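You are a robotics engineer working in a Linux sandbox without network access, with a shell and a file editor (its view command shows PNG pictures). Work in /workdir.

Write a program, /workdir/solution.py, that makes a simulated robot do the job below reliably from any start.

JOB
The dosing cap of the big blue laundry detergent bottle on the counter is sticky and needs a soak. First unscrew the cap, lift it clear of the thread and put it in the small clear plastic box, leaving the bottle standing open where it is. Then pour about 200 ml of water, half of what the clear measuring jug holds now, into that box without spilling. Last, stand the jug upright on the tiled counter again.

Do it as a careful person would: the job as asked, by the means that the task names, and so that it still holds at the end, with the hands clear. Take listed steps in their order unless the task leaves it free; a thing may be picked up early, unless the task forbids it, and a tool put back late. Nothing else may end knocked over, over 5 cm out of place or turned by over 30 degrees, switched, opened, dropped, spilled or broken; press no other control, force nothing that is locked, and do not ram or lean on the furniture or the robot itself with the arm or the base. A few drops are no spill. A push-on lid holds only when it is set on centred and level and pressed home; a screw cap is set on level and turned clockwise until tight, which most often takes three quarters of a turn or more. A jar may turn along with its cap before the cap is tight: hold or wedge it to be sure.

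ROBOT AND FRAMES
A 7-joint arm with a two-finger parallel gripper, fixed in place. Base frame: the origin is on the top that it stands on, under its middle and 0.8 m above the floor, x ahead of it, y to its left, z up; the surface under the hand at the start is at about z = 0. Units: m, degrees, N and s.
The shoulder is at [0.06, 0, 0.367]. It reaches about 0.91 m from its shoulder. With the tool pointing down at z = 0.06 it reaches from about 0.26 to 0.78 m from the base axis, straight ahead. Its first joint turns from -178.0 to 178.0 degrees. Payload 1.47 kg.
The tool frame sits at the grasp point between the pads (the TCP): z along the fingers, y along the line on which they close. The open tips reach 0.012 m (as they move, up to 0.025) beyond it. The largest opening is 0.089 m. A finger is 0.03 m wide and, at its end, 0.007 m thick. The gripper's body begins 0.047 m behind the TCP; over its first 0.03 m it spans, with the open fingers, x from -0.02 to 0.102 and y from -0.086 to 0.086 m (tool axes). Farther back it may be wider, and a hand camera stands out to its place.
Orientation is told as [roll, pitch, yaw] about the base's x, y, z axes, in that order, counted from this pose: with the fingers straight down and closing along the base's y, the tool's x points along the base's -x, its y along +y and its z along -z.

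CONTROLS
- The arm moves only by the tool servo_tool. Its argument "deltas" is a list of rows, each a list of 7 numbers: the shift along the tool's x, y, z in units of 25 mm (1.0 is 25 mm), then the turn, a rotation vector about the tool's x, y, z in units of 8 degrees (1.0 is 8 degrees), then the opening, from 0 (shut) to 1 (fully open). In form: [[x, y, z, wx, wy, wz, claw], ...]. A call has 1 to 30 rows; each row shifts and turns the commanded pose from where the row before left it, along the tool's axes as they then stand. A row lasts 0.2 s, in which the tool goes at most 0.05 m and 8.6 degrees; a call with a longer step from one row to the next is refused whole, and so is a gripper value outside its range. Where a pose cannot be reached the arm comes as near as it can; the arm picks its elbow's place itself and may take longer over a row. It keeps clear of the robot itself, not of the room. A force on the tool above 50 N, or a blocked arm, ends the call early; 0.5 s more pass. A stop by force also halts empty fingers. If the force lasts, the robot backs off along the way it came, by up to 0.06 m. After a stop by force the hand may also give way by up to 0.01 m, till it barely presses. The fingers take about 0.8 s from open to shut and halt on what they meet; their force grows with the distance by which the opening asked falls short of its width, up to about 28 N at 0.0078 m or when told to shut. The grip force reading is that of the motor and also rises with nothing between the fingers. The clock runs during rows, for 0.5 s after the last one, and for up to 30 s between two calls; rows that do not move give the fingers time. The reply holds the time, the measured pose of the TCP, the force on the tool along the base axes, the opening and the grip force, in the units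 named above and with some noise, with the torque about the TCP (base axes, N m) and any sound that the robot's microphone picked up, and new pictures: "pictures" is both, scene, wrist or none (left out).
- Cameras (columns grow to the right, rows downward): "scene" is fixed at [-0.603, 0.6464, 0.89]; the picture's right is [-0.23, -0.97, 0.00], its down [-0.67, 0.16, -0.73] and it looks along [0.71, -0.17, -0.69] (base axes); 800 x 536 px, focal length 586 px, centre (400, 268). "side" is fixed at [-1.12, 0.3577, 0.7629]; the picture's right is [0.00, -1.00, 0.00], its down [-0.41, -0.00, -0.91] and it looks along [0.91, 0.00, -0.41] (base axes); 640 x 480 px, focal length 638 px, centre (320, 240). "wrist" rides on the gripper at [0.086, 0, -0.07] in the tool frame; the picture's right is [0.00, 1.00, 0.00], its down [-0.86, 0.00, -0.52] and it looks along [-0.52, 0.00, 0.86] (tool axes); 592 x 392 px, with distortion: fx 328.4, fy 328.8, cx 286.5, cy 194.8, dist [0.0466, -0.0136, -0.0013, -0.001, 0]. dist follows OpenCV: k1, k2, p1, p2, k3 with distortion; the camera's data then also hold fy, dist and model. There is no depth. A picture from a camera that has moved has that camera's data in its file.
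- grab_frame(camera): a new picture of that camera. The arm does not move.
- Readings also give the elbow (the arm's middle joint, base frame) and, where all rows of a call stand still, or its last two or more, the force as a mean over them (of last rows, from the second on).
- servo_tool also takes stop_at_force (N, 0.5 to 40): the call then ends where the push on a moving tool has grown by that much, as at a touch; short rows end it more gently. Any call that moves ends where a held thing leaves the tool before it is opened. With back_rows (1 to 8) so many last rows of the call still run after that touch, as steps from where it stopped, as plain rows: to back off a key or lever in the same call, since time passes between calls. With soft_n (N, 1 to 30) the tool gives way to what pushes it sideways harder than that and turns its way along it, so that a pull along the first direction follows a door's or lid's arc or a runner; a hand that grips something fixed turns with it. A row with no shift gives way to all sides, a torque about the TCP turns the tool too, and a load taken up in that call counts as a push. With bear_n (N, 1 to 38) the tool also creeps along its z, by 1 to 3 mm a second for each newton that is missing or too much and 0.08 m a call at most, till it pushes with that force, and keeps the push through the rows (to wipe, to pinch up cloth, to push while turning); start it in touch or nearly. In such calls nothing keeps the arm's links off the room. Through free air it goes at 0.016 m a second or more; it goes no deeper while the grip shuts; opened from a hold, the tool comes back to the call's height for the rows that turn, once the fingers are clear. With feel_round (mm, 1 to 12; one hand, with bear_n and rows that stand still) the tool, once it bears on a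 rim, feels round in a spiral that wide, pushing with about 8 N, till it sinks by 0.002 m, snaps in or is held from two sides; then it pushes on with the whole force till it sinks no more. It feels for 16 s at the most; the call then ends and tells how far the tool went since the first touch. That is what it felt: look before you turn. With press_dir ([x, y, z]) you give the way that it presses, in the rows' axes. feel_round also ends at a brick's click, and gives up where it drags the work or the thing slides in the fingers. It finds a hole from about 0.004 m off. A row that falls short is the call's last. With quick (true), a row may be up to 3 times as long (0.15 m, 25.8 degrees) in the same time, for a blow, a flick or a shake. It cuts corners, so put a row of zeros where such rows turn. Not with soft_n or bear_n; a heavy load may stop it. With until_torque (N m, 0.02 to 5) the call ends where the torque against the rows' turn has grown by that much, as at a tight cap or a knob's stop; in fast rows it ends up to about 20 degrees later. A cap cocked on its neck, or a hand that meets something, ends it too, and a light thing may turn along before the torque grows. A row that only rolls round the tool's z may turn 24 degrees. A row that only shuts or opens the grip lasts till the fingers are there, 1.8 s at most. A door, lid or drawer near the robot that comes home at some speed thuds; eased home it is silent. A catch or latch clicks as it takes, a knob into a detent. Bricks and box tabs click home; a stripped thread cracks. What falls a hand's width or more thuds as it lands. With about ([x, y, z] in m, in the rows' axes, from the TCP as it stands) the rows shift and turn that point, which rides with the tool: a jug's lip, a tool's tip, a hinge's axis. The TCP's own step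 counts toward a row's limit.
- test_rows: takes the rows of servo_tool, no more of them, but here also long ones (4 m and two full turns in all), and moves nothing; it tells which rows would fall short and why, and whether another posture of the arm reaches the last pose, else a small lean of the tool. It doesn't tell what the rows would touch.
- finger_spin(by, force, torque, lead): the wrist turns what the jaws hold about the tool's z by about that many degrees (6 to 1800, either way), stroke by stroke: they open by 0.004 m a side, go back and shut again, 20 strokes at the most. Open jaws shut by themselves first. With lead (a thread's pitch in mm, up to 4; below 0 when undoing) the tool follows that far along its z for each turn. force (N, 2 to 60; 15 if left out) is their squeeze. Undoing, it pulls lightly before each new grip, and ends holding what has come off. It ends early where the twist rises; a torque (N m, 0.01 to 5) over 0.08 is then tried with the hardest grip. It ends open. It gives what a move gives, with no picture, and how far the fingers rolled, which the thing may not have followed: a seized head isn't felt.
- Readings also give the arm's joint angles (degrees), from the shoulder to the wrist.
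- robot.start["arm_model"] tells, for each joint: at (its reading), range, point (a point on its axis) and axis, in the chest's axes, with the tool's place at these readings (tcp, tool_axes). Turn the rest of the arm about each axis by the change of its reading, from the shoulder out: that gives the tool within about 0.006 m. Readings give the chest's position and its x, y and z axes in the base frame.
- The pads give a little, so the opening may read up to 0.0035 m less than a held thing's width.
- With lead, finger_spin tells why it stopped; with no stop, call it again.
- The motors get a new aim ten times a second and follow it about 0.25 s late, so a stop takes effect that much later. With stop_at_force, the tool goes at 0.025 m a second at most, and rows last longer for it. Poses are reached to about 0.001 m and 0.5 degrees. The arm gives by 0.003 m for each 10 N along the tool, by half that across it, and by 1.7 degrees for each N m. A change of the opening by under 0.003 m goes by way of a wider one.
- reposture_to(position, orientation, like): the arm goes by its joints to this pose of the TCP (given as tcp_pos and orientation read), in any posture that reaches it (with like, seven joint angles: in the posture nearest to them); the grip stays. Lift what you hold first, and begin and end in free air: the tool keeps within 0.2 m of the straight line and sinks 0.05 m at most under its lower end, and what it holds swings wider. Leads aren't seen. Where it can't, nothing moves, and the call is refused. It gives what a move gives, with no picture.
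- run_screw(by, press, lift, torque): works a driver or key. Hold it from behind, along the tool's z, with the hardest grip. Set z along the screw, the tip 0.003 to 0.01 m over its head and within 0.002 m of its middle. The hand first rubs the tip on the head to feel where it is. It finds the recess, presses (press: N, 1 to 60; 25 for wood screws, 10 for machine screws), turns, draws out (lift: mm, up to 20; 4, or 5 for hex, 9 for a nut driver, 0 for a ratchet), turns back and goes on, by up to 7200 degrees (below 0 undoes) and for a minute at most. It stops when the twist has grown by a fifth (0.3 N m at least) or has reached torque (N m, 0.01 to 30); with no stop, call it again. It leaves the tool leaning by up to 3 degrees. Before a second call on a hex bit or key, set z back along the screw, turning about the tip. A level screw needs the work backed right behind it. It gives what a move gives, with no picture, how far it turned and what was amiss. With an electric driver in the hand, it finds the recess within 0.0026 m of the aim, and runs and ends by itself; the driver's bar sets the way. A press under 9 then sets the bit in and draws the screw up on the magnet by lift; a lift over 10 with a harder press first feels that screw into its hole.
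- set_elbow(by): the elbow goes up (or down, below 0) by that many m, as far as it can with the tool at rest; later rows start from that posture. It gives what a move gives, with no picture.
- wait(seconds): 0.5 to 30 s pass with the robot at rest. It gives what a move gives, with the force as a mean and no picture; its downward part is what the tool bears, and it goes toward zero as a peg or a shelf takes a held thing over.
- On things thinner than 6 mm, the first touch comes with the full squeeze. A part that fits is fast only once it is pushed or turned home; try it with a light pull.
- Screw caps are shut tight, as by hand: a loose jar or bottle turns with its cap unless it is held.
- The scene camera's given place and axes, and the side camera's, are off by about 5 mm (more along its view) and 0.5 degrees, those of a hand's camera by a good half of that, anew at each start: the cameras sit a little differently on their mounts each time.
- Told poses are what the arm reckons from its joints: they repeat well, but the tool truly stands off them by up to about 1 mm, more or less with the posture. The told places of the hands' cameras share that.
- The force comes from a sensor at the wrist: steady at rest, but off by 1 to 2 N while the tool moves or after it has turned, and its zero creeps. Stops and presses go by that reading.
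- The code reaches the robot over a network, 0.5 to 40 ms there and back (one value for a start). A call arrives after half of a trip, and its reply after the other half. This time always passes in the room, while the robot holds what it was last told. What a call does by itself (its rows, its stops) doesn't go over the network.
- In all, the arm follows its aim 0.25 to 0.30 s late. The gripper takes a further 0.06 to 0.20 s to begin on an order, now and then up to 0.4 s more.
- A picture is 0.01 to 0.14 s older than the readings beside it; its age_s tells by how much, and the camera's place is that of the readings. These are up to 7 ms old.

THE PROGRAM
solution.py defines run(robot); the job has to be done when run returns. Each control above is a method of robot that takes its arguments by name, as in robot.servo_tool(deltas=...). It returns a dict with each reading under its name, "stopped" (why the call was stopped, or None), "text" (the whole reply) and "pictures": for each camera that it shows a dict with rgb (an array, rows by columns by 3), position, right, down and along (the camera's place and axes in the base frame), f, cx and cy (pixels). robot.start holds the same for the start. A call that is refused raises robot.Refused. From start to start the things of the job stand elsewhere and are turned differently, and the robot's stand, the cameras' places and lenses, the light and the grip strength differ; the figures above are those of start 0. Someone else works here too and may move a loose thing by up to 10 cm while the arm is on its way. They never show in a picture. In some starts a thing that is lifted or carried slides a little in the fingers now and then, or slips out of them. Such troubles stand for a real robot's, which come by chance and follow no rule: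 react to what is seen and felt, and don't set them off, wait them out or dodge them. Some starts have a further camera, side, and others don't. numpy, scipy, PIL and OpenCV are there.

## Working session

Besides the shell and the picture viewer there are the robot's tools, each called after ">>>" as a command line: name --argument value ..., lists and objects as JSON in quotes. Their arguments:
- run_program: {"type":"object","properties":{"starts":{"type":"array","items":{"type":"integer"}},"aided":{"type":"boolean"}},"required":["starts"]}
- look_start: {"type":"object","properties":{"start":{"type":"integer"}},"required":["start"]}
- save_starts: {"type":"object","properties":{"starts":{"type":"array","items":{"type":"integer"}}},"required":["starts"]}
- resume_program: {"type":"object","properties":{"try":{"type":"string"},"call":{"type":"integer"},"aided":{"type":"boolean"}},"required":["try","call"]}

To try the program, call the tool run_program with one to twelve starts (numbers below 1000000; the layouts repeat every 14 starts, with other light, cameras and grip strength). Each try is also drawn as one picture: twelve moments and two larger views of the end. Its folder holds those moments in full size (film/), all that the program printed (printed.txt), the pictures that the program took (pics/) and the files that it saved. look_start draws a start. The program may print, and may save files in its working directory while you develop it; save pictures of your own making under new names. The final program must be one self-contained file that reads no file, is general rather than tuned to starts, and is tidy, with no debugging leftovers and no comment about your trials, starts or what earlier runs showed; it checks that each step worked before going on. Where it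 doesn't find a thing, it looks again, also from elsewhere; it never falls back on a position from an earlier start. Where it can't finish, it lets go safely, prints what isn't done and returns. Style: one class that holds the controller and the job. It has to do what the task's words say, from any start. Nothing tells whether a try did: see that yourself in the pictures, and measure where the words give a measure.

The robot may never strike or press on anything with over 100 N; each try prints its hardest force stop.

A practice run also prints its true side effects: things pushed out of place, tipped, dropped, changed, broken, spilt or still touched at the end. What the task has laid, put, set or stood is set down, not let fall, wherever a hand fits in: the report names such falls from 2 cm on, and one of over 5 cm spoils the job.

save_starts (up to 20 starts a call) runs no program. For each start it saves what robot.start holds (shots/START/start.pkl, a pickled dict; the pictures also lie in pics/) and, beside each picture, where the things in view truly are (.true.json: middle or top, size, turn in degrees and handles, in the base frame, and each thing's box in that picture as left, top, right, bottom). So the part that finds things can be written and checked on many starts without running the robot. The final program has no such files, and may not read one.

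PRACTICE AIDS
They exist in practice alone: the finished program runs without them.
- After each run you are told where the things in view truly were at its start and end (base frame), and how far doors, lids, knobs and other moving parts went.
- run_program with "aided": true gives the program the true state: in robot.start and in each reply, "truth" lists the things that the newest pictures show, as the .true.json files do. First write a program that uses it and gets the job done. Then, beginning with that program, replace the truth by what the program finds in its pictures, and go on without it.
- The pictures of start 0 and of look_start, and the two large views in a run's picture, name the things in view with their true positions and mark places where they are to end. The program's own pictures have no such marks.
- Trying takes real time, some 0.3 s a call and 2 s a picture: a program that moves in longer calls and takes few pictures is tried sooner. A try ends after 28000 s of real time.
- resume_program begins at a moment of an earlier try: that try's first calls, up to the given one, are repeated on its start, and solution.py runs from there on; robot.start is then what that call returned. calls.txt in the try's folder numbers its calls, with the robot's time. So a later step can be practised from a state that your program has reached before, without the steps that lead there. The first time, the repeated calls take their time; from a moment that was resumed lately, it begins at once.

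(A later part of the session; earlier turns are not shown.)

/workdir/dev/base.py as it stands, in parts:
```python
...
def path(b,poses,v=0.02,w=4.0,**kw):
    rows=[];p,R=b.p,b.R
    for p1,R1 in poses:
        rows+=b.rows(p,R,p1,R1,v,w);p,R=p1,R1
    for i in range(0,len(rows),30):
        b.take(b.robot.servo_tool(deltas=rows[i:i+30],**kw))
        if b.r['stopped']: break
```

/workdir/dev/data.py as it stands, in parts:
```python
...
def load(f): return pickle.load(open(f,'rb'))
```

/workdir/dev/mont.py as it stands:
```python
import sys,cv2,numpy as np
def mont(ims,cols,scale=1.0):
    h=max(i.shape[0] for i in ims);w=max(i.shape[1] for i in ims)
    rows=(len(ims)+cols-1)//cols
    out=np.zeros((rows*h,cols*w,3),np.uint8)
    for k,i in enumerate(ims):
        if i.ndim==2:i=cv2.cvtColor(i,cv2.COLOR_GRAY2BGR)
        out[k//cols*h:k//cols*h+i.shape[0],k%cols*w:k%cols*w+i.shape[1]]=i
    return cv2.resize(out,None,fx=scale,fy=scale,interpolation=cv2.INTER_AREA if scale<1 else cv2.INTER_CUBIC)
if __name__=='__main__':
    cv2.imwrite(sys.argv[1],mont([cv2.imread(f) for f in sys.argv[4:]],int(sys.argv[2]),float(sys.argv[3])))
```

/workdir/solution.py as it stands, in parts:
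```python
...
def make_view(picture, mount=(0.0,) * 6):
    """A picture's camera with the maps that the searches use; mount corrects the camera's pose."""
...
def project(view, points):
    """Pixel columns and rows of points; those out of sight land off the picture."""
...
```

```bash
cd /workdir && cat src/c_class.py src/d_look.py
```

```text
class CapSoaker:
    """The arm's controller and the job."""

    def __init__(self, robot):
        self.robot = robot
        self.reading = robot.start
        self.aim = self.tool
        self.claw = float(np.clip(robot.start["opening"] / FULL_OPENING, 0, 1))
        model, chest = robot.start["arm_model"], np.array(robot.start["chest position"])
        self.model_joints = np.array(model["at"])
        self.model_points = np.array(model["point"]) + chest
        self.model_axes = np.array(model["axis"]) / np.linalg.norm(model["axis"], axis=1)[:, None]
        self.model_tool = shift(*(model["tcp"] + chest))
        self.model_tool[:3, :3] = Rotation.from_matrix(np.array(model["tool_axes"]).T).as_matrix()
        self.limits = np.array(model["range"])
        self.shoulder = self.model_points[1]
        self.cameras = [camera for camera in robot.start["pictures"] if camera != "wrist"]
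        self.mounts = []
        self.places = {}
        self.free_end = None
        self.water = WATER_ML
        self.held = None
        self.trail = []
        self.undone = ["unscrew the cap", "put the cap in the box", "pour the water",
                       "stand the jug on the counter"]

    # ---- Readings and moves ----

    @property
    def tool(self):
        pose = shift(*self.reading["tcp_pos"])
        angles = self.reading["orientation"]
        pose[:3, :3] = Rotation.from_euler("xyz", angles, degrees=True).as_matrix()
        return pose @ DOWN

    @property
    def joints(self):
        return np.array(self.reading["joint angles"])

    def rows(self, start, poses):
        rows = []
        for before, after in zip([start, *poses], poses):
            step = np.linalg.inv(before) @ after
            twist = Rotation.from_matrix(step[:3, :3]).as_rotvec(degrees=True)
            rows.append([*map(float, step[:3, 3] / 0.025), *map(float, twist / 8), self.claw])
        return rows

    def note(self, reading):
        """Take in a reply, and notice if what the hand held is gone."""
        self.reading = reading
        if reading["opening"] < 0.002 or "left the tool" in (reading["stopped"] or ""):
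            self.held = None

    def follow(self, poses, step=0.04, spin=8.0, **options):
        """Send the tool through some poses; tells whether it got to the last one."""
        path, dodges = resample([self.aim, *poses], step, spin, ease=not options), 2
        while path:
            part = path[:30]
            self.note(self.robot.servo_tool(deltas=self.rows(self.aim, part), **options))
            misses = np.array([gap(self.tool, pose) for pose in part]) / (0.002, 1.2)
            arrived = not self.reading["stopped"] and misses[-1].max() < 5
            done = len(part) if arrived else np.argmin(misses.sum(1))
            self.aim = part[-1] if arrived and misses[-1].max() < 1 else self.tool
            self.trail, path = self.trail + path[:done], path[done:]
            if dodges and "robot's body" in (self.reading["stopped"] or ""):
                dodges -= 1
                self.note(self.robot.set_elbow(by=-0.01))
                path = resample([self.aim, *path], step, spin)
            elif not arrived:
                return False
        return True

    def move(self, poses, step=0.04, spin=8.0):
        held = self.held
        if not self.follow(poses, step, spin):
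            raise RuntimeError(f"a move ended early ({self.reading['stopped'] or 'out of reach'})")
        self.expect(held)

    def expect(self, held):
        if self.held != held:
            raise RuntimeError(f"the {held} slipped out of the hand")

    def grip(self, width):
        self.claw = float(np.clip(width / FULL_OPENING, 0, 1))
        self.held, self.trail = None, [self.aim]
        self.note(self.robot.servo_tool(deltas=[[0, 0, 0, 0, 0, 0, self.claw]]))
        return self.reading["opening"]

    def load(self, seconds=0.6):
        """The downward force on the resting tool."""
        held = self.held
        self.note(self.robot.wait(seconds=seconds))
        self.expect(held)
        return -self.reading.get("mean force", self.reading["wrist_force"])[2]

    def reposture(self, joints):
        """Go by the joints to another posture, in free air."""
        held, count = self.held, int(np.abs(joints - self.joints)[:4].max() // 50) + 1
        postures = np.linspace(self.joints, joints, 8 * count + 1)[1:]
        for leg in postures.reshape(count, 8, 7):
            poses = list(self.forward(leg)[0])
            angles = Rotation.from_matrix((poses[-1] @ DOWN)[:3, :3]).as_euler("xyz", degrees=True)
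            try:
                self.note(self.robot.reposture_to(
                    position=poses[-1][:3, 3].tolist(), orientation=angles.tolist(),
                    like=leg[-1].tolist()))
            except self.robot.Refused:
                self.move(poses)
                continue
            self.aim = self.tool
            self.trail.append(self.aim)
            self.expect(held)
            if self.reading["stopped"]:
                raise RuntimeError(f"a move ended early ({self.reading['stopped']})")

    def overhead(self, pose):
        """A pose at travel height above this one, drawn towards the arm if out of its reach."""
        high = shift(z=max(TRAVEL_HEIGHT - pose[2, 3], 0)) @ pose
        inward = self.shoulder[:2] - pose[:2, 3]
        options = np.array([shift(*(inward * d / np.linalg.norm(inward))) @ high
                            for d in np.arange(0, 0.2, 0.015)])
        joints, solved = self.inverse(options)
        best = np.argmax(solved & (self.strain(joints) < 1))
        return options[best], joints[best]

    def rise(self):
        if self.tool[2, 3] < TRAVEL_HEIGHT - 0.01:
            self.move([self.overhead(self.tool)[0]])

    def travel(self, pose):
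        """Bring the hand to a pose: straight if that way is free, else from above."""
        way = np.array(resample([self.tool, pose], 0.03, 8))
        joints, solved = self.sweep(way[None], self.joints[None])
        same_posture = np.abs(joints[0, -1] - self.inverse(pose[None])[0][0]).max() < 20
        free = self.clearance(self.arm_balls(joints[0]), self.blocks()).min() > 0.015
        if not (solved.all() and same_posture and free and abs(self.joints[2]) < 25
                and self.strain(joints[0]).max() < 1 and gap(self.tool, pose)[0] < 0.25):
            self.rise()
            self.reposture(self.overhead(pose)[1])
        self.move([pose])

    # ---- The arm's kinematics and its room to move ----

    def forward(self, joints):
        """Tool poses, joint points and joint axes for rows of joint angles."""
        angles = np.radians(joints - self.model_joints)[:, :, None, None]
        rotation, offset = np.tile(np.eye(3), (len(joints), 1, 1)), 0.0
        points, axes = [], []
        for k, (point, axis) in enumerate(zip(self.model_points, self.model_axes)):
            points.append(rotation @ point + offset)
            axes.append(rotation @ axis)
            skew = np.cross(np.eye(3), axis)
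            rotation = rotation @ (np.eye(3) + np.sin(angles[:, k]) * skew
                                   + (1 - np.cos(angles[:, k])) * (skew @ skew))
            offset = points[-1] - rotation @ point
        moved = np.tile(np.eye(4), (len(joints), 1, 1))
        moved[:, :3, :3], moved[:, :3, 3] = rotation, offset
        return moved @ self.model_tool, np.stack(points, 1), np.stack(axes, 1)

    def inverse(self, poses, seeds=None):
        """Elbow-up joint angles for tool poses, and which of them reach their pose."""
        rounds = 8
        if seeds is None:
            rounds = 30
            seeds = np.tile([0.0, 0.0, 0.0, 105.0, 0.0, 75.0, 0.0], (len(poses), 1))
            seeds[:, 0] = bearing(poses[:, :3, 3] - 0.25 * poses[:, :3, 2] - self.shoulder)
            seeds[:, 6] = wrap(seeds[:, 0] - 90 - bearing(poses[:, :3, 1]))
        joints = seeds.astype(float)
        joints[:, 2] = 0.0
        free = [0, 1, 3, 4, 5, 6]
        todo = np.arange(len(poses))
        for _ in range(rounds):
            tool, points, axes = self.forward(joints[todo])
            twist = Rotation.from_matrix(poses[todo, :3, :3] @ tool[:, :3, :3].transpose(0, 2, 1))
            error = np.hstack([poses[todo, :3, 3] - tool[:, :3, 3], 0.3 * twist.as_rotvec()])
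            slope = np.concatenate([np.cross(axes, tool[:, None, :3, 3] - points), 0.3 * axes], 2)
            off = np.linalg.norm(error, axis=1) > 5e-4
            todo, error, slope = todo[off], error[off], slope[off][:, free]
            if not len(todo):
                break
            normal = slope @ slope.transpose(0, 2, 1) + 1e-4 * np.eye(6)
            step = np.degrees(np.linalg.solve(normal, slope @ error[..., None])[..., 0])
            step /= np.maximum(np.abs(step).max(1, keepdims=True) / 20, 1)
            joints[np.ix_(todo, free)] += step
        return joints, ~np.isin(np.arange(len(poses)), todo)

    def sweep(self, paths, seeds=None):
        """Joint angles along equally long paths of tool poses, and where they reach."""
        steps = []
        for k in range(paths.shape[1]):
            steps.append(self.inverse(paths[:, k], seeds))
            seeds = steps[-1][0]
        return np.stack([s[0] for s in steps], 1), np.stack([s[1] for s in steps], 1)

    def strain(self, joints):
        """0 for an easy posture, rising to 1 near a joint's end or a stretched elbow."""
        low, high = self.limits[:, 0] + 10, self.limits[:, 1] - 10
        low[3], high[3] = 40, self.limits[3, 1] - 3
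        return np.maximum(1 - np.minimum(joints - low, high - joints) / 40, 0).max(-1)

    def arm_balls(self, joints, opening=FULL_OPENING, held=None):
        """Centres and radii of balls that cover the forearm, the hand and what it holds."""
        tool, points, axes = self.forward(joints.reshape(-1, 7))
        fingers = [(0, side * (opening / 2 + out), z, radius) for side in (-1, 1)
                   for out, z, radius in ((0.022, -0.045, 0.022), (0.0, 0.005, 0.016))]
        balls = np.vstack([HAND_BALLS, fingers] + ([] if held is None else [held]))
        hand = balls[:, :3] @ tool[:, :3, :3].transpose(0, 2, 1) + tool[:, None, :3, 3]
        forearm = np.stack([points[:, 5] - back * axes[:, 4] + side * axes[:, 5]
                            for back in (0, 0.09, 0.18) for side in (-0.04, 0.04)], 1)
        centres = np.concatenate([hand, forearm], 1)
        return centres.reshape(*joints.shape[:-1], -1, 3), np.r_[balls[:, 3], [0.055] * 6]

    def blocks(self, *left_out):
        """The stand and the things of the job as upright blocks."""
        shapes = {
            "bottle": [(0, 0.083, 0.046, 0.03, 0.225), (0, 0.032, 0.032, 0.032, CAP_TOP)],
            "box": [(0, *BOX_HALF, 0.02, BOX_RIM + 0.002)],
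            "jug": [(0, 0.06, 0.06, 0.06, JUG_HEIGHT), (0.014, 0.087, 0.012, 0.01, JUG_HEIGHT)],
            "cap": [],
        }
        blocks = list(STAND_BLOCKS)
        for name, place in self.places.items():
            for ahead, *size in [] if name in left_out else shapes[name]:
                blocks.append((*transform(standing(place), (ahead, 0, 0))[:2], place[2], *size))
        return blocks

    @staticmethod
    def clearance(balls, blocks):
        centres, radii = balls
        distances = [centres[..., 2]] + [block_distance(centres, block) for block in blocks]
        return (np.min(distances, 0) - radii).min(-1)

    def straying(self, balls):
        """How far the arm reaches past the work area, where taps, bottles and walls may be."""
        centres, radii = balls
        corners = [self.shoulder[:2]] + [place[:2] for place in self.places.values()]
        leeway = np.interp(centres[..., 2] - radii, (0.2, 0.3, 0.45), (0.19, 0.24, 0.30))
        return (hull_distance(centres, corners) + radii - leeway).max(-1)

    def posture_cost(self, joints, solved, blocks, margin, opening=FULL_OPENING, held=None):
        """Low for easy postures with room around them; infinite for those that won't do."""
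        balls = self.arm_balls(joints, opening, held)
        strain, room, stray = self.strain(joints), self.clearance(balls, blocks), self.straying(balls)
        cost = (2 * strain ** 2 + 2 * np.clip(1 - (room - margin) / 0.02, 0, 1) ** 2
                + 2 * np.maximum(1 + stray / 0.05, 0) ** 2)
        return np.where(solved & (strain < 1) & (room > margin) & (stray < 0.04), cost, np.inf)


    # ---- Looking ----

    def look(self, camera="wrist"):
        picture = self.robot.grab_frame(camera=camera)["pictures"][camera]
        if camera != "wrist":
            return make_view(picture)
        if len(self.mounts) < 3 and self.reading["opening"] > FULL_OPENING - 0.0006:
            mount, score = find_mount(make_view(picture), self.tool)
            self.mounts += [mount] * int(score > 0.35)
        return make_view(picture, np.median(self.mounts or [np.zeros(6)], 0))

    def sightings(self, name, view, centre=(0, 0), reach=0.95):
        """The places where a thing may stand in a picture, each with a score."""
        if name == "bottle":
            return find_bottle(view, self.places.get("bottle"))
        if name == "cap":
            return find_loose_cap(view, self.places["bottle"])
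        if name == "box":
            return find_box(view, centre, reach)
        return find_jug(view, centre, reach, self.water)

    def survey(self, name):
        """Sightings of a thing by the fixed cameras."""
        return [found for camera in self.cameras
                for found in self.sightings(name, self.look(camera))]

    def go_and_look(self, target, height, swing=0):
        """Point the hand's camera at a target from about a height, if the arm can, and look."""
        outward = bearing(np.asarray(target) - self.shoulder)
        poses, costs = [], []
        for side, lean, up in itertools.product(range(-120, 121, 20), range(-10, 71, 10), (0, 0.1)):
            pose = turn("z", outward + 180 + side) @ turn("y", lean) @ DOWN
            eye, sight = transform(pose, [(0.086, 0, -0.07), (-0.39, 0, 0.92)])
            distance = (target[2] - height - up - eye[2]) / sight[2]
            poses.append(shift(*(target - eye - distance * sight)) @ pose)
            costs.append(((side - swing) / 90) ** 2 + ((lean - 20) / 25) ** 2 + 20 * up)
        joints, solved = self.inverse(np.array(poses))
        costs = costs + self.posture_cost(joints, solved, self.blocks(), 0.03)
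        if np.isfinite(costs.min()):
            self.travel(poses[np.argmin(costs)])
        return self.look()

    def locate(self, name, height=LOOKOUT_HEIGHT):
        """Follow up the likeliest places of a thing until the hand's camera is sure of it."""
        leads = [(place, 1.0 if other == name else 0.85 * SURE[name])
                 for other, place in self.places.items()]
        visited = []
        for swing in (0, 0, 60, -60, 0, 100, -100, 30):
            if visited or name not in self.places:
                leads += self.survey(name)
            target, _ = best_of([(place, min(score, 2 * SURE[name])
                                  * 0.6 ** sum(apart(place, v) < 0.08 for v in visited))
                                 for place, score in leads] + [(self.tool[:3, 3], 0.0)])
            view = self.go_and_look((*target[:2], LOOK_AT[name]),
                                    LOOKOUT_HEIGHT if visited else height, swing)
            place, score = best_of(self.sightings(name, view, target, 0.35))
            visited.append(target)
            if place is None:
                continue
            expected = name in self.places and apart(place, self.places[name]) < 0.03
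            if score > SURE[name] * (0.8 if expected else 1.0):
                self.places[name] = place
                return view
            leads.append((place, score))
        raise RuntimeError(f"the {name} was not found")

    def still_there(self, name, view, leeway=0.012):
        """Whether a picture shows a thing where it was; if so, its place is made more exact."""
        before = self.places[name]
        place, score = best_of(self.sightings(name, view, before, 0.11))
        if score < 0.6 * SURE[name] or apart(place, before) > leeway:
            return False
        self.places[name] = place
        return True

    def find_things(self):
        for name in ("bottle", "box", "jug"):
            place, score = best_of(self.survey(name))
            if score > 0.9 * SURE[name]:
                self.places[name] = place
        self.rise()
        self.grip(FULL_OPENING)
        for name in ("box", "bottle", "jug"):
            self.locate(name)
```

```bash
cd /workdir && cat src/e_job.py src/z_log.py
```

```text
    # ---- The cap ----

    def cap_grip(self, lean, swing):
        x, y, _ = self.places["bottle"]
        outward = bearing(np.array([x, y]) - self.shoulder[:2])
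        return (standing((x, y, outward + 180 + swing), CAP_TOP - CAP_GRIP_DEPTH)
                @ turn("y", lean) @ DOWN)

    def plan_stroke(self):
        """The hand's lean and the swings round the cap's axis between which it can turn."""
        leans, swings = np.arange(0, 71, 10), np.arange(0, 106, 3)
        paths = np.array([[self.cap_grip(lean, way * swing) for swing in swings]
                          for lean in leans for way in (-1, 1)])
        fine = True
        for lift in (0.0, 0.045):
            joints, solved = self.sweep(shift(z=lift) @ paths)
            fine &= np.isfinite(self.posture_cost(joints, solved, self.blocks("bottle"), 0.015))
        reach = (np.cumprod(fine, 1).sum(1).reshape(-1, 2) - 1) * 3
        best = np.argmax(np.minimum(reach.sum(1), 80) - 0.3 * leans)
        if reach[best].sum() < 12:
            raise RuntimeError("the cap is out of reach")
        return leans[best], -reach[best, 0], reach[best, 1]

    def twist(self, degrees, spin, **options):
        """Turn the tool about the upright line through its grasp point."""
        up = self.tool[2, :3]
        count = int(np.ceil(abs(degrees) / spin)) or 12
        row = [0, 0, 0, *map(float, up * degrees / count / 8), self.claw]
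        self.reading = self.robot.servo_tool(deltas=[row] * count, **options)
        self.aim = self.tool

    def reach_cap(self):
        """Bring the open fingers round the cap; gives the stroke that they can make there."""
        for _ in range(4):
            lean, first, last = self.plan_stroke()
            self.travel(self.cap_grip(lean, 0) @ shift(z=-0.12))
            if self.still_there("bottle", self.look()):
                self.travel(self.cap_grip(lean, first) @ shift(z=-0.065))
                if self.still_there("bottle", self.look()):
                    grip = self.cap_grip(lean, first)
                    self.move([grip @ shift(z=-0.045)], 0.02)
                    if self.follow([grip], stop_at_force=6) and self.bottle_turn() is not None:
                        return lean, first, last
                    self.move([grip @ shift(z=-0.065)], 0.02)
            self.locate("bottle")
        raise RuntimeError("the hand didn't get round the cap")

    def bottle_turn(self):
        """How far the bottle under the hand has turned; None if it isn't in its place."""
        place, _ = best_of(self.sightings("bottle", self.look()))
        if place is None or apart(place, self.places["bottle"]) > 0.01:
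            return None
        return wrap(2 * (place[2] - self.places["bottle"][2])) / 2

    def swing_round_cap(self, lean, end, pitch=0.0):
        """Turn the hand about the cap's axis to a swing, rising with a thread's pitch."""
        start = wrap(bearing(self.tool[:3, 1]) - bearing(self.cap_grip(lean, 0)[:3, 1]))
        self.move([shift(z=pitch * (swing - start) / 360) @ self.cap_grip(lean, swing)
                   for swing in np.linspace(start, end, 5)])

    def grip_cap(self):
        if not 2 * CAP_RADIUS - 0.007 < self.grip(0) < 2 * CAP_RADIUS + 0.004:
            raise RuntimeError("the fingers didn't close on the cap")

    def loosen_cap(self, lean, first):
        """Break the cap loose while pressing the bottle on the counter, so that it can't turn."""
        for press in (22, 27, 32):
            self.grip_cap()
            down = (-self.tool[2, :3]).tolist()
            self.twist(0, 1, bear_n=press, soft_n=1, press_dir=down)
            rest = self.reading["moment"][2]
            self.twist(6, 1, bear_n=press, soft_n=2, press_dir=down)
            self.twist(18, 3, bear_n=press, soft_n=3, press_dir=down)
            loose = abs(self.reading["moment"][2] - rest) < 0.4
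            self.twist(0, 1, bear_n=1, soft_n=3, press_dir=down)
            self.grip(0.075)
            self.swing_round_cap(lean, first)
            turned = self.bottle_turn()
            if turned is None:
                raise RuntimeError("the bottle shifted under the hand")
            if loose and turned < 15:
                return
            if turned > 8:
                self.swing_round_cap(lean, first + turned)
                self.grip_cap()
                self.swing_round_cap(lean, first)
                self.grip(0.075)
        raise RuntimeError("the cap didn't come loose")

    def unscrew_cap(self):
        """Ends with the cap in the hand, above the neck; gives the hand's lean."""
        lean, first, last = self.reach_cap()
        self.loosen_cap(lean, first)
        for turned in np.arange(last - first, 1200, last - first):
            self.grip_cap()
            self.swing_round_cap(lean, last, THREAD_PITCH)
            if turned > 300 and self.follow([shift(z=0.055) @ self.aim], stop_at_force=5):
                if self.reading["opening"] > CAP_HEIGHT - 0.005:
                    self.held = "cap"
                return lean
            self.grip(0.075)
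            self.swing_round_cap(lean, first)
        raise RuntimeError("the cap didn't come off its thread")

    def best_pose(self, poses, costs, *left_out):
        """The one of some poses for holding the cap that suits the arm best."""
        joints, solved = self.inverse(np.array(poses))
        costs = costs + self.posture_cost(joints, solved, self.blocks(*left_out), 0.003, 0.07)
        if not np.isfinite(costs.min()):
            raise RuntimeError("there is no room for the hand")
        return poses[np.argmin(costs)]

    def set_cap_down(self, lean):
        """Set the held cap on the floor of the box, at the end that is farther from the arm."""
        for _ in range(4):
            box = standing(self.places["box"])
            end = np.sign((box[:2, 3] - self.shoulder[:2]) @ box[:2, 1])
            spot = box @ shift(0, 0.02 * end, BOX_FLOOR + CAP_HEIGHT - CAP_GRIP_DEPTH)
            ways = list(itertools.product((0, 180), (0, -20, 20), {min(lean, 35), 20}))
            pose = self.best_pose([spot @ turn("z", a + b) @ turn("y", c) @ DOWN for a, b, c in ways],
                                  [abs(b) / 60 + abs(c - lean) / 8 for _, b, c in ways], "box")
            self.travel(pose @ shift(z=-0.2))
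            if self.still_there("box", self.look()):
                pose = shift(*(self.places["box"][:2] - box[:2, 3])) @ pose
                self.move([shift(z=0.11) @ pose, shift(z=0.08) @ pose])
                self.follow([shift(z=-0.012) @ pose], stop_at_force=3)
                self.expect("cap")
                resting = self.tool[2, 3] < pose[2, 3] + 0.03
                if resting:
                    self.grip(self.reading["opening"] + 0.011)
                self.move([shift(z=0.11) @ pose], 0.02)
                if resting:
                    return
            self.locate("box")
        raise RuntimeError("the cap didn't go into the box")

    def pick_cap_up(self):
        spot = standing(self.places["cap"], 0.03)
        ways = list(itertools.product(range(0, 360, 30), (0, 20)))
        pose = self.best_pose([spot @ turn("z", a) @ turn("y", b) @ DOWN for a, b in ways],
                              [3 * (a % 90 > 0) + b / 20 for a, b in ways])
        self.travel(shift(z=0.08) @ pose)
        if self.follow([pose], stop_at_force=4) and self.grip(0) > CAP_HEIGHT - 0.005:
            self.held = "cap"
        self.move([shift(z=0.1) @ pose], 0.02)

    def put_cap_in_box(self, lean):
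        for _ in range(4):
            if self.held:
                self.unless_it_slips(self.set_cap_down, lean)
            self.grip(FULL_OPENING)
            place, score = best_of(self.sightings("cap", self.locate("box", CLOSE_HEIGHT)))
            self.places.pop("cap", None)
            if score > 0.8 * SURE["cap"]:
                self.places["cap"] = place
            else:
                self.locate("cap")
            if (np.abs(self.cap_in_box()) < np.array(BOX_HALF) - 0.02).all():
                return
            self.unless_it_slips(self.pick_cap_up)
            lean = 0
        raise RuntimeError("the cap isn't in the box")

    def cap_in_box(self):
        """The cap's place in the box's frame."""
        return transform(np.linalg.inv(standing(self.places["box"])), self.places["cap"])[:2]

    # ---- The jug ----

    @staticmethod
    def pinch(around, facing, lean):
        """The tool's pose in the jug's frame for a grip on the wall under the rim."""
        taper = np.degrees(np.arctan2(JUG_RIM_RADIUS - JUG_FOOT_RADIUS, JUG_HEIGHT))
        return (turn("z", around) @ shift(jug_radius(PINCH_HEIGHT) - 0.002, 0, PINCH_HEIGHT)
                @ turn("y", taper) @ turn("z", 90 * facing) @ turn("y", lean) @ DOWN)

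    def pouring(self, yaw, tilt):
        """The jug's pose with its lip over the free end of the box, as low as its foot allows."""
        box = standing(self.places["box"])
        spot = box[:2, 3] + 0.033 * box[:2, 1] * np.sign(box[:2, 1] @ self.free_end)
        x, y = spot + 0.012 * turn("z", yaw)[:2, 0]
        z = np.interp(tilt, (0, 15, 30, 45, 54, 62), (0.255, 0.225, 0.18, 0.135, 0.117, 0.105))
        return standing((x, y, yaw), z) @ turn("y", -tilt) @ shift(*-JUG_LIP)

    @staticmethod
    def jug_routes(start, end, swing):
        """Ways for the upright jug between two poses, each with the cost of its detour."""
        across = np.cross((0, 0, 1), end[:3, 3] - start[:3, 3])
        across /= max(np.linalg.norm(across), 1e-6)
        for height, bow in itertools.product((0.11, 0.14, 0.33), (0, 0.08, -0.08, 0.16, -0.16)):
            lifts = [shift(z=(height - start[2, 3]) * s) @ start for s in np.linspace(0, 1, 5)]
            level = []
            for share in np.linspace(0, 1, 21)[1:]:
                x, y, _ = (start[:3, 3] + share * (end[:3, 3] - start[:3, 3])
                           + bow * np.sin(np.pi * share) * across)
                level.append(standing((x, y, bearing(start[:3, 0]) + share * swing), height))
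            drops = [blend(level[-1], end, s) for s in np.linspace(0, 1, 5)[1:]]
            yield 8 * (height - 0.11) + 3 * abs(bow), lifts + level + drops

    def clutter(self, yaw, views):
        """The share of coloured things on the counter where the tilted jug's foot would hang."""
        patch = list(itertools.product(np.linspace(0, 0.11, 9), np.linspace(-0.06, 0.06, 9), [-0.04]))
        points = transform(self.pouring(yaw, 0), patch)
        return max(sample(view["vivid"], project(view, points)).mean() for view in views)

    def plan_pour(self, views):
        """The pinch, the route to the box and the yaw for pouring that suit the arm best."""
        jug, blocks = standing(self.places["jug"]), self.blocks("jug")
        choices = [(side * around, -side * forward, lean)
                   for side in (-1, 1) for around in (50, 70, 90, 105)
                   for forward, lean in ((1, 0), (1, 12), (1, 25), (-1, 0))]
        pinches = np.array([self.pinch(*choice) for choice in choices])
        approach = np.array([[jug @ p @ shift(z=-d) for d in (0.08, 0.04, 0)] for p in pinches])
        joints, solved = self.sweep(approach)
        grip_costs = self.posture_cost(joints, solved, blocks, 0.008, PINCH_OPENING).max(1)
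        grip_costs += [0.5 * ((abs(around) - 85) / 35) ** 2 + (around * facing > 0) - 0.01 * lean
                       for around, facing, lean in choices]
        yaws, tilts = np.arange(0, 360, 15), np.linspace(0, 69, 12)
        pours = np.array([[self.pouring(yaw, tilt) for tilt in tilts] for yaw in yaws])
        side_costs = 60 * np.array([self.clutter(yaw, views) for yaw in yaws])
        pairs = []
        for k in np.flatnonzero(np.isfinite(grip_costs)):
            tilted, reached = self.sweep(pours @ pinches[k])
            costs = self.posture_cost(tilted, reached, blocks, 0.012, 0.0, jug_balls(pinches[k]))
            whirl = np.maximum(np.abs(np.diff(tilted, axis=1)).max((1, 2)) / 6 - 1.5, 0)
            costs = grip_costs[k] + costs.max(1) + side_costs + whirl
            for n in np.flatnonzero(np.isfinite(costs)):
                change = tilted[n, 0] - joints[k, -1]
                rough = change[0] - change[6]
                swing = rough + wrap(yaws[n] - self.places["jug"][2] - rough)
                pairs.append((costs[n] + abs(swing) / 200, k, n, swing))
        least, plan = np.inf, None
        for cost, k, n, swing in sorted(pairs)[:60]:
            if cost > least:
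                break
            detours, routes = zip(*self.jug_routes(jug, pours[n, 0], swing))
            carried, reached = self.sweep(routes @ pinches[k], joints[[k] * len(routes), -1])
            costs = self.posture_cost(carried, reached, blocks, 0.008, 0.0,
                                      jug_balls(pinches[k], 0.01))
            costs = cost + np.array(detours) + costs[:, 2:].max(1)
            if costs.min() < least:
                least, plan = costs.min(), (pinches[k], routes[np.argmin(costs)], yaws[n])
        if plan is None:
            raise RuntimeError("there is no way to bring the jug to the box")
        return plan

    def take_jug(self):
        """Pinch the jug's wall and lift it off the counter; gives the plan for pouring."""
        for _ in range(4):
            pinch, route, yaw = self.plan_pour([self.look("scene")])
            planned = self.places["jug"]
            self.grip(PINCH_OPENING)
            self.travel(route[0] @ pinch @ shift(z=-0.08))
            if (self.still_there("jug", self.look())
                    and abs(wrap(self.places["jug"][2] - planned[2])) < 10):
                jug = standing(self.places["jug"])
                route[:5] = [jug @ np.linalg.inv(route[0]) @ pose for pose in route[:5]]
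                self.move([jug @ pinch @ shift(z=-0.065)], 0.015)
                if self.follow([jug @ pinch], stop_at_force=4):
                    empty = self.load()
                    if 0.002 < self.grip(0) < 0.012:
                        self.held = "jug"
                        self.move([route[1] @ pinch], 0.005)
                        if self.load() - empty < 2:
                            raise RuntimeError("the jug doesn't hang in the fingers")
                        return pinch, route, yaw
                    self.grip(PINCH_OPENING)
                self.move([jug @ pinch @ shift(z=-0.08)], 0.015)
            self.locate("jug")
        raise RuntimeError("the fingers didn't get hold of the jug")

    def measure_pinch(self, pinch):
        """The tool's pose on the jug as it is now, since the jug may slide between the pads."""
        found, score = find_held_jug(self.look(), self.tool, pinch)
        return found if score > 0.2 else pinch

    def box_in_place(self):
        """Whether the box under the held jug stands where it was seen last."""
        if self.still_there("box", self.look()):
            return True
        place, _ = best_of([found for camera in self.cameras for found in
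                            self.sightings("box", self.look(camera), self.places["box"], 0.12)])
        return place is not None and apart(place, self.places["box"]) < 0.03

    def tip_jug(self, pinch, yaw, goal):
        """Tilt the jug about its lip to a goal and right it again; gives the pinch at the end."""
        def tilt_through(tilts, spin):
            self.move([self.pouring(yaw, tilt) @ pinch for tilt in tilts], 0.01, spin)

        tilt_through(range(3, 46, 3), 3)
        pinch = self.measure_pinch(pinch)
        tilt_through([50], 1.5)
        before, tilt = self.load(), 50
        for aim in (goal - 3, goal, goal, goal):
            tilt_through(np.linspace(tilt, aim, 4)[1:], 0.4)
            poured = (before - self.load(3 if aim < goal else 5)) / 0.00981
            pinch = self.measure_pinch(pinch)
            tilt = np.degrees(np.arccos((self.tool @ np.linalg.inv(pinch))[2, 2]))
            if tilt > goal - 1 or poured > POUR_ML + 40:
                break
        self.water = WATER_ML - POUR_ML
        tilt_through([58, 54, 50, 45], 3)
        pinch = self.measure_pinch(pinch)
        tilt_through(range(42, -1, -3), 3)
        return pinch

    def stand_jug(self, pinch, route):
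        self.move([pose @ pinch for pose in route[:3:-1]], 0.02, 5)
        self.move([shift(z=0.03) @ route[0] @ pinch], 0.01)
        if self.follow([shift(z=-0.02) @ route[0] @ pinch], 0.003, stop_at_force=4):
            raise RuntimeError("the jug didn't meet the counter")
        self.grip(PINCH_OPENING)
        self.move([self.tool @ shift(z=-0.08)], 0.02)

    def pour_once(self, goal):
        pinch, route, yaw = self.take_jug()
        self.move([route[4] @ pinch], 0.006)
        self.move([pose @ pinch for pose in route[5:]], 0.02, 5)
        pinch = self.measure_pinch(pinch)
        if self.box_in_place():
            pinch = self.tip_jug(pinch, yaw, goal)
        self.stand_jug(pinch, route)

    def read_jug(self):
        """Find the jug standing on the counter and see how much it holds."""
        self.grip(FULL_OPENING)
        for swing in (0, 60, -60):
            self.locate("jug", CLOSE_HEIGHT)
            view = self.go_and_look((*self.places["jug"][:2], LOOK_AT["jug"]), 0.24, swing)
            if self.still_there("jug", view):
                ml, score = find_water(view, self.places["jug"])
                if score > 0.25:
                    self.water = ml
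                    break
        return self.water

    def pour_water(self):
        box = standing(self.places["box"])
        self.free_end = -np.copysign(1, self.cap_in_box()[1]) * box[:2, 1]
        goal = tilt_keeping(WATER_ML - POUR_ML) + POUR_HEAD
        self.locate("bottle")
        full = np.clip(self.read_jug(), WATER_ML - 20, WATER_ML + 20)
        for _ in range(4):
            self.unless_it_slips(self.pour_once, goal)
            poured = full - self.read_jug()
            if poured > POUR_ML - 28:
                return poured
            goal += 0.7 * (poured > POUR_ML / 2)
            self.locate("box")
        raise RuntimeError(f"only {max(poured, 0):.0f} ml were poured")

    # ---- The job ----

    def unless_it_slips(self, step, *arguments):
        """Do a step with a thing in the hand; if that slips out, just lift the hand clear."""
        try:
            step(*arguments)
        except RuntimeError as trouble:
            if self.held or self.claw > 0:
                raise
            print(f"Looking again: {trouble}.")
            self.load(1.5)
            self.rise()

    def let_go(self):
        """Take what the hand holds back the way it came, set it down there and draw back."""
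        if self.held:
            home = self.trail[0]
            way = [pose for pose in self.trail[::-1] if gap(pose, home)[0] > 0.04]
            self.follow(way + [shift(z=0.04) @ home], 0.02, 3)
            self.follow([shift(z=home[2, 3] - self.tool[2, 3] - 0.01) @ self.aim], stop_at_force=4)
        self.grip(self.reading["opening"] + 0.025)
        self.follow([self.aim @ shift(z=-0.07)], 0.02)
        self.rise()

    def run(self):
        try:
            self.find_things()
            lean = self.unscrew_cap()
            del self.undone[0]
            self.put_cap_in_box(lean)
            del self.undone[0]
            poured = self.pour_water()
            self.undone.clear()
            self.rise()
            print(f"Done: the cap soaks in about {poured:.0f} ml and the jug stands again.")
        except (RuntimeError, self.robot.Refused) as trouble:
            print(f"Stopped: {trouble}. Not done: {', '.join(self.undone) or 'draw the hand back'}.")
            try:
                self.let_go()
            except (RuntimeError, self.robot.Refused) as further:
                print(f"The hand could not draw back: {further}.")


def run(robot):
    CapSoaker(robot).run()


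import pickle, time
def _fmt(x):
    if isinstance(x, dict): return 'view'
    if isinstance(x, (float, np.floating)): return f'{x:.3f}'
    if isinstance(x, np.ndarray): return 'T' + _fmt(tuple(x[:3, 3])) if x.shape == (4, 4) else _fmt(tuple(x))
    if isinstance(x, (list, tuple)): return '(' + ' '.join(map(_fmt, x if len(x) < 8 and not (len(x) > 1 and getattr(x[1], 'shape', 0) == (4, 4)) else x[-1:])) + ')'
    return str(x)
class Logged(CapSoaker):
    n = 0
    def log(self, *a):
        r = self.reading
        print(*map(_fmt, a), '|', r['time'], *r['tcp_pos'], 'o', *r['orientation'], 'F', *r['wrist_force'], 'M', *r['moment'], 'op', r['opening'], r['finger_force'], 'q', *[round(x) for x in r['joint angles']], (r['stopped'] or '')[:70], file=self.file, flush=True)
    def look(self, camera='wrist'):
        grab = self.robot.grab_frame; got = {}
        class R:
            def grab_frame(s, camera): got.update(grab(camera=camera)); return got
        robot, self.robot = self.robot, R()
        v = CapSoaker.look(self, camera); self.robot = robot; self.n += 1
        pickle.dump(dict(pic=got['pictures'][camera], tool=self.tool, held=self.held, places=dict(self.places), water=self.water, mount=np.median(self.mounts, 0) if camera == 'wrist' and self.mounts else np.zeros(6), truth=got.get('truth')), open(f'{self.n:02d}_{camera}.pkl', 'wb'))
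        self.log('look', self.n, camera)
        return v
    def measure_pinch(self, pinch):
        v = self.look(); found, score = find_held_jug(v, self.tool, pinch)
        d = np.linalg.inv(found) @ pinch
        self.log('PINCH', score, 1000 * d[:3, 3], Rotation.from_matrix(d[:3, :3]).as_rotvec(degrees=True), 'tilt', np.degrees(np.arccos((self.tool @ np.linalg.inv(found))[2, 2])))
        pickle.dump((pinch, found), open(f'{self.n:02d}.pinch', 'wb'))
        look, self.look = self.look, lambda: v
        real, globals()['find_held_jug'] = find_held_jug, lambda *a: (found, score)
        try: return CapSoaker.measure_pinch(self, pinch)
        finally: del self.look; globals()['find_held_jug'] = real
def _wrap(name):
    def f(self, *a, **k):
        r = getattr(CapSoaker, name)(self, *a, **k); self.log(name, *a, *k.items(), '->', r); return r
    setattr(Logged, name, f)
for _n in 'sightings still_there follow grip load reposture twist plan_stroke plan_pour bottle_turn read_jug box_in_place cap_in_box locate'.split(): _wrap(_n)
def run(robot):
    a = Logged(robot); a.file = open('log.txt', 'w')
    fw = find_water
    def w(*x): r = fw(*x); a.log('WATER', r); return r
    globals()['find_water'] = w
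    a.run()
```

```bash
cd /workdir && ls && ls dev && cat dev/t_new.py dev/data.py && ls runs 2>/dev/null | head -30
```

```text
build.sh
dev
pics
runs
shots
solution.py
src
start0
base.py
data.py
e1.py
e2.py
e3.py
e4.py
e5.py
e6.py
e7.py
e_job_aided_old.py
mont.py
mounts.pkl
plan_test.py
summ.py
t_bias.py
t_carve.py
t_coarse.py
t_fine.py
t_fp.py
t_heat.py
t_held.py
t_mount.py
t_new.py
t_rim.py
vis.py
vol.py
z_aided_old.py
from data import *
sys.path.insert(0,'/workdir')
from solution import *
from multiprocessing import Pool
MO={r:np.r_[m[:3],0,0,m[3]] for r,m in load('mounts.pkl').items()}
def err(p,P,k=1): return f'{1000*(p[0]-P[0]):.0f},{1000*(p[1]-P[1]):.0f},{wrap(k*(p[2]-P[2]))/k:.0f}'
def one(r):
    out=r[12:]; nb=0
    for f in sorted(glob.glob(r+'/*.pkl')):
        d=load(f); v=make_view(d['pic'],MO[r]); P=d['P']
        if 'bottle' in f and d['tool'][2,3]<.28 and d['opening']>.07 and nb<2:
            nb+=1; p,s=best_of(find_bottle(v,P['bottle']+(0,0,-24*(nb==2)))); out+=f' B[{err(p,P["bottle"],2)} {s:.2f}]'
        if 'box' in f and d['opening']>.08 and int(f[-10:-8])>4:
            p,s=best_of(find_box(v,P['box'],.35)); c,cs=best_of(find_loose_cap(v,P.get('bottle',(5,5,0)))); out+=f' X[{err(p,P["box"],2)} {s:.2f}] C[{err(c,d["T"]["lid"]["centre"])} {cs:.2f}]'
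        if 'jug' in f and d['opening']>.08 and int(f[-10:-8])>4:
            p,s=best_of(find_jug(v,P['jug'],.1,200 if 'W' in out else 400)); ml,ws=find_water(v,p); out+=f' W[{s:.2f} {ml:.0f} {ws:.2f}]'
        if d['held']=='jug' and 'box' in P and 'H' not in out and d['tool'][2,3]>.2:
            p,s=best_of(find_box(v,P['box'],.11)); out+=f' H[{err(p,P["box"],2)} {s:.2f}]'
    return out
if __name__=='__main__':
    cv2.setNumThreads(1)
    with Pool(2) as p: print(*p.map(one,list(MO)),sep='\n')
import sys,json,pickle,os,glob
sys.path.insert(0,'/workdir/src'); sys.path.insert(0,'/workdir/dev')
import numpy as np, cv2
from mont import mont
from scipy.spatial.transform import Rotation
NAMES=(('bottle', 'laundry detergent'), ('box', 'clear plastic box'), ('jug', 'measuring jug'))
def places(T):
    out={}
    for n,k in NAMES:
        if k in T:
            p=np.array([*T[k]['centre'][:2],T[k]['yaw']])
            if n=='jug': p[:2]-=0.0135*np.array([np.cos(np.radians(p[2])),np.sin(np.radians(p[2]))])
            out[n]=p
    return out
def shot(s):
    r=pickle.load(open(f'/workdir/shots/{s}/start.pkl','rb')); T={}
    for c in r['pictures']:
        for t in json.load(open(f'/workdir/shots/{s}/pics/000_{c}.true.json'))['things']: T[t['name']]=t
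    P=np.eye(4);P[:3,3]=r['tcp_pos'];P[:3,:3]=Rotation.from_euler('xyz',r['orientation'],degrees=True).as_matrix();r['tool']=P@np.diag([-1.,1,-1,1])
    r['P']=places(T); r['T']=T
    return r
SHOTS=sorted(map(int,os.listdir('/workdir/shots')))
def load(f): return pickle.load(open(f,'rb'))
002_start4
003_start4
004_start4
005_start8
006_start9
007_start9
008_start9
009_start2
009_start9
010_start0
010_start10
010_start13
010_start16
010_start5
010_start6
011_start0
012_start0
012_start1
012_start11
012_start12
012_start13
012_start2
012_start3
012_start4
012_start5
012_start6
012_start7
012_start8
013_start13
014_start13
```

```bash
cd /workdir/dev && cat mont.py vis.py && cat > t_water0.py <<'E'
from data import *
sys.path.insert(0,'/workdir')
from solution import *
MO={r:np.r_[m[:3],0,0,m[3]] for r,m in load('mounts.pkl').items()}
ims=[]
for r in MO:
    for f in sorted(glob.glob(r+'/*.pkl')):
        d=load(f)
        if 'jug' in f and d['opening']>.08:
            v=make_view(d['pic'],MO[r]); P=d['P']['jug']
            eye=v['pose'][:3,3]; ang=np.degrees(np.arctan2(np.hypot(*(eye[:2]-P[:2])),eye[2]-.05))
            print(f,np.round(eye[2],3),round(ang))
E
python t_water0.py
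```

```text
import sys,cv2,numpy as np
def mont(ims,cols,scale=1.0):
    h=max(i.shape[0] for i in ims);w=max(i.shape[1] for i in ims)
    rows=(len(ims)+cols-1)//cols
    out=np.zeros((rows*h,cols*w,3),np.uint8)
    for k,i in enumerate(ims):
        if i.ndim==2:i=cv2.cvtColor(i,cv2.COLOR_GRAY2BGR)
        out[k//cols*h:k//cols*h+i.shape[0],k%cols*w:k%cols*w+i.shape[1]]=i
    return cv2.resize(out,None,fx=scale,fy=scale,interpolation=cv2.INTER_AREA if scale<1 else cv2.INTER_CUBIC)
if __name__=='__main__':
    cv2.imwrite(sys.argv[1],mont([cv2.imread(f) for f in sys.argv[4:]],int(sys.argv[2]),float(sys.argv[3])))
import numpy as np, cv2, pickle, json
from mont import mont
def project(pic,P):
    d=np.asarray(P,float)-pic['position']
    z=d@pic['along']; x=d@pic['right']/z; y=d@pic['down']/z
    if 'dist' in pic:
        k1,k2,p1,p2,k3=pic['dist']; r2=x*x+y*y; g=1+k1*r2+k2*r2*r2+k3*r2**3
        x,y=x*g+2*p1*x*y+p2*(r2+2*x*x), y*g+p1*(r2+2*y*y)+2*p2*x*y
    return np.stack([pic['f']*x+pic['cx'],pic.get('fy',pic['f'])*y+pic['cy']],-1)
def rect(pic,o,u,v,ur,vr,res=0.0003,grid=0.01,off=0.0):
    us=np.arange(ur[0],ur[1],res); vs=np.arange(vr[1],vr[0],-res)
    P=np.array(o)+us[None,:,None]*np.array(u)+vs[:,None,None]*np.array(v)
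    m=(project(pic,P)-off).astype(np.float32)
    im=cv2.remap(pic['rgb'][:,:,::-1].copy(),m[...,0],m[...,1],cv2.INTER_CUBIC)
    if grid:
        for a in np.arange(np.ceil(ur[0]/grid),ur[1]/grid):
            for b in np.arange(np.ceil(vr[0]/grid),vr[1]/grid):
                cv2.circle(im,(int(round((a*grid-ur[0])/res)),int(round((vr[1]-b*grid)/res))),2 if a%5==0 and b%5==0 else 1,(0,0,255) if a and b else (0,255,0),-1)
    return im
def load(f): return pickle.load(open(f,'rb'))
def loadpic(png):
    d=json.load(open(png[:-4]+'.json')); d={k:(np.array(v) if isinstance(v,list) else v) for k,v in d.items()}; d['rgb']=cv2.imread(png)[:,:,::-1].copy(); return d
../runs/012_start0/01_jug.pkl 0.391 11
../runs/012_start0/17_jug.pkl 0.391 11
../runs/012_start0/26_jug.pkl 0.343 11
../runs/012_start1/01_jug.pkl 0.376 19
../runs/012_start1/15_jug.pkl 0.377 19
../runs/012_start1/24_jug.pkl 0.332 18
../runs/012_start11/01_jug.pkl 0.378 20
../runs/012_start11/15_jug.pkl 0.377 20
../runs/012_start11/24_jug.pkl 0.331 19
../runs/012_start12/01_jug.pkl 0.391 12
../runs/012_start12/15_jug.pkl 0.391 12
../runs/012_start12/24_jug.pkl 0.341 12
../runs/012_start13/01_jug.pkl 0.401 2
../runs/012_start13/15_jug.pkl 0.401 2
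../runs/012_start2/01_jug.pkl 0.393 11
../runs/012_start2/18_jug.pkl 0.393 12
../runs/012_start2/27_jug.pkl 0.345 10
../runs/012_start3/01_jug.pkl 0.397 3
../runs/012_start3/15_jug.pkl 0.397 2
../runs/012_start3/24_jug.pkl 0.348 2
../runs/012_start4/01_jug.pkl 0.377 20
../runs/012_start4/15_jug.pkl 0.376 20
../runs/012_start4/24_jug.pkl 0.331 18
../runs/012_start5/01_jug.pkl 0.379 20
../runs/012_start5/15_jug.pkl 0.378 20
../runs/012_start5/24_jug.pkl 0.332 19
../runs/012_start6/01_jug.pkl 0.399 2
../runs/012_start7/01_jug.pkl 0.372 20
../runs/012_start7/15_jug.pkl 0.371 20
../runs/012_start7/24_jug.pkl 0.327 19
../runs/012_start8/01_jug.pkl 0.397 2
../runs/012_start8/15_jug.pkl 0.398 3
../runs/012_start8/24_jug.pkl 0.348 3
../runs/009_start9/01_jug.pkl 0.401 2
../runs/009_start9/13_jug.pkl 0.402 2
../runs/009_start9/22_jug.pkl 0.351 2
../runs/010_start10/01_jug.pkl 0.375 20
../runs/010_start10/16_jug.pkl 0.373 20
../runs/010_start10/25_jug.pkl 0.308 27
../runs/010_start16/01_jug.pkl 0.396 11
../runs/010_start16/18_jug.pkl 0.398 11
../runs/010_start16/27_jug.pkl 0.349 10
```

```bash
cd /workdir/dev && cat > t_water1.py <<'E'
from data import *
sys.path.insert(0,'/workdir')
from solution import *
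MO={r:np.r_[m[:3],0,0,m[3]] for r,m in load('mounts.pkl').items()}
ims=[]
for f in ['012_start1/15','012_start1/24','012_start2/18','012_start2/27','012_start3/15','012_start3/24','010_start10/16','010_start10/25']:
    r='../runs/'+f.split('/')[0]; d=load('../runs/'+f+'_jug.pkl')
    v=make_view(d['pic'],MO[r]); P=d['P']['jug']
    c=project(v,np.array([P[0],P[1],.06])).astype(int); h=90
    im=cv2.getRectSubPix(d['pic']['rgb'][:,:,::-1].copy(),(2*h,2*h),tuple(map(float,c)))
    im=cv2.resize(im,None,fx=2.5,fy=2.5,interpolation=cv2.INTER_CUBIC)
    ims.append(im)
cv2.imwrite('../pics/w1.png',mont(ims,4))
E
python t_water1.py
```

```text
(no output)
```

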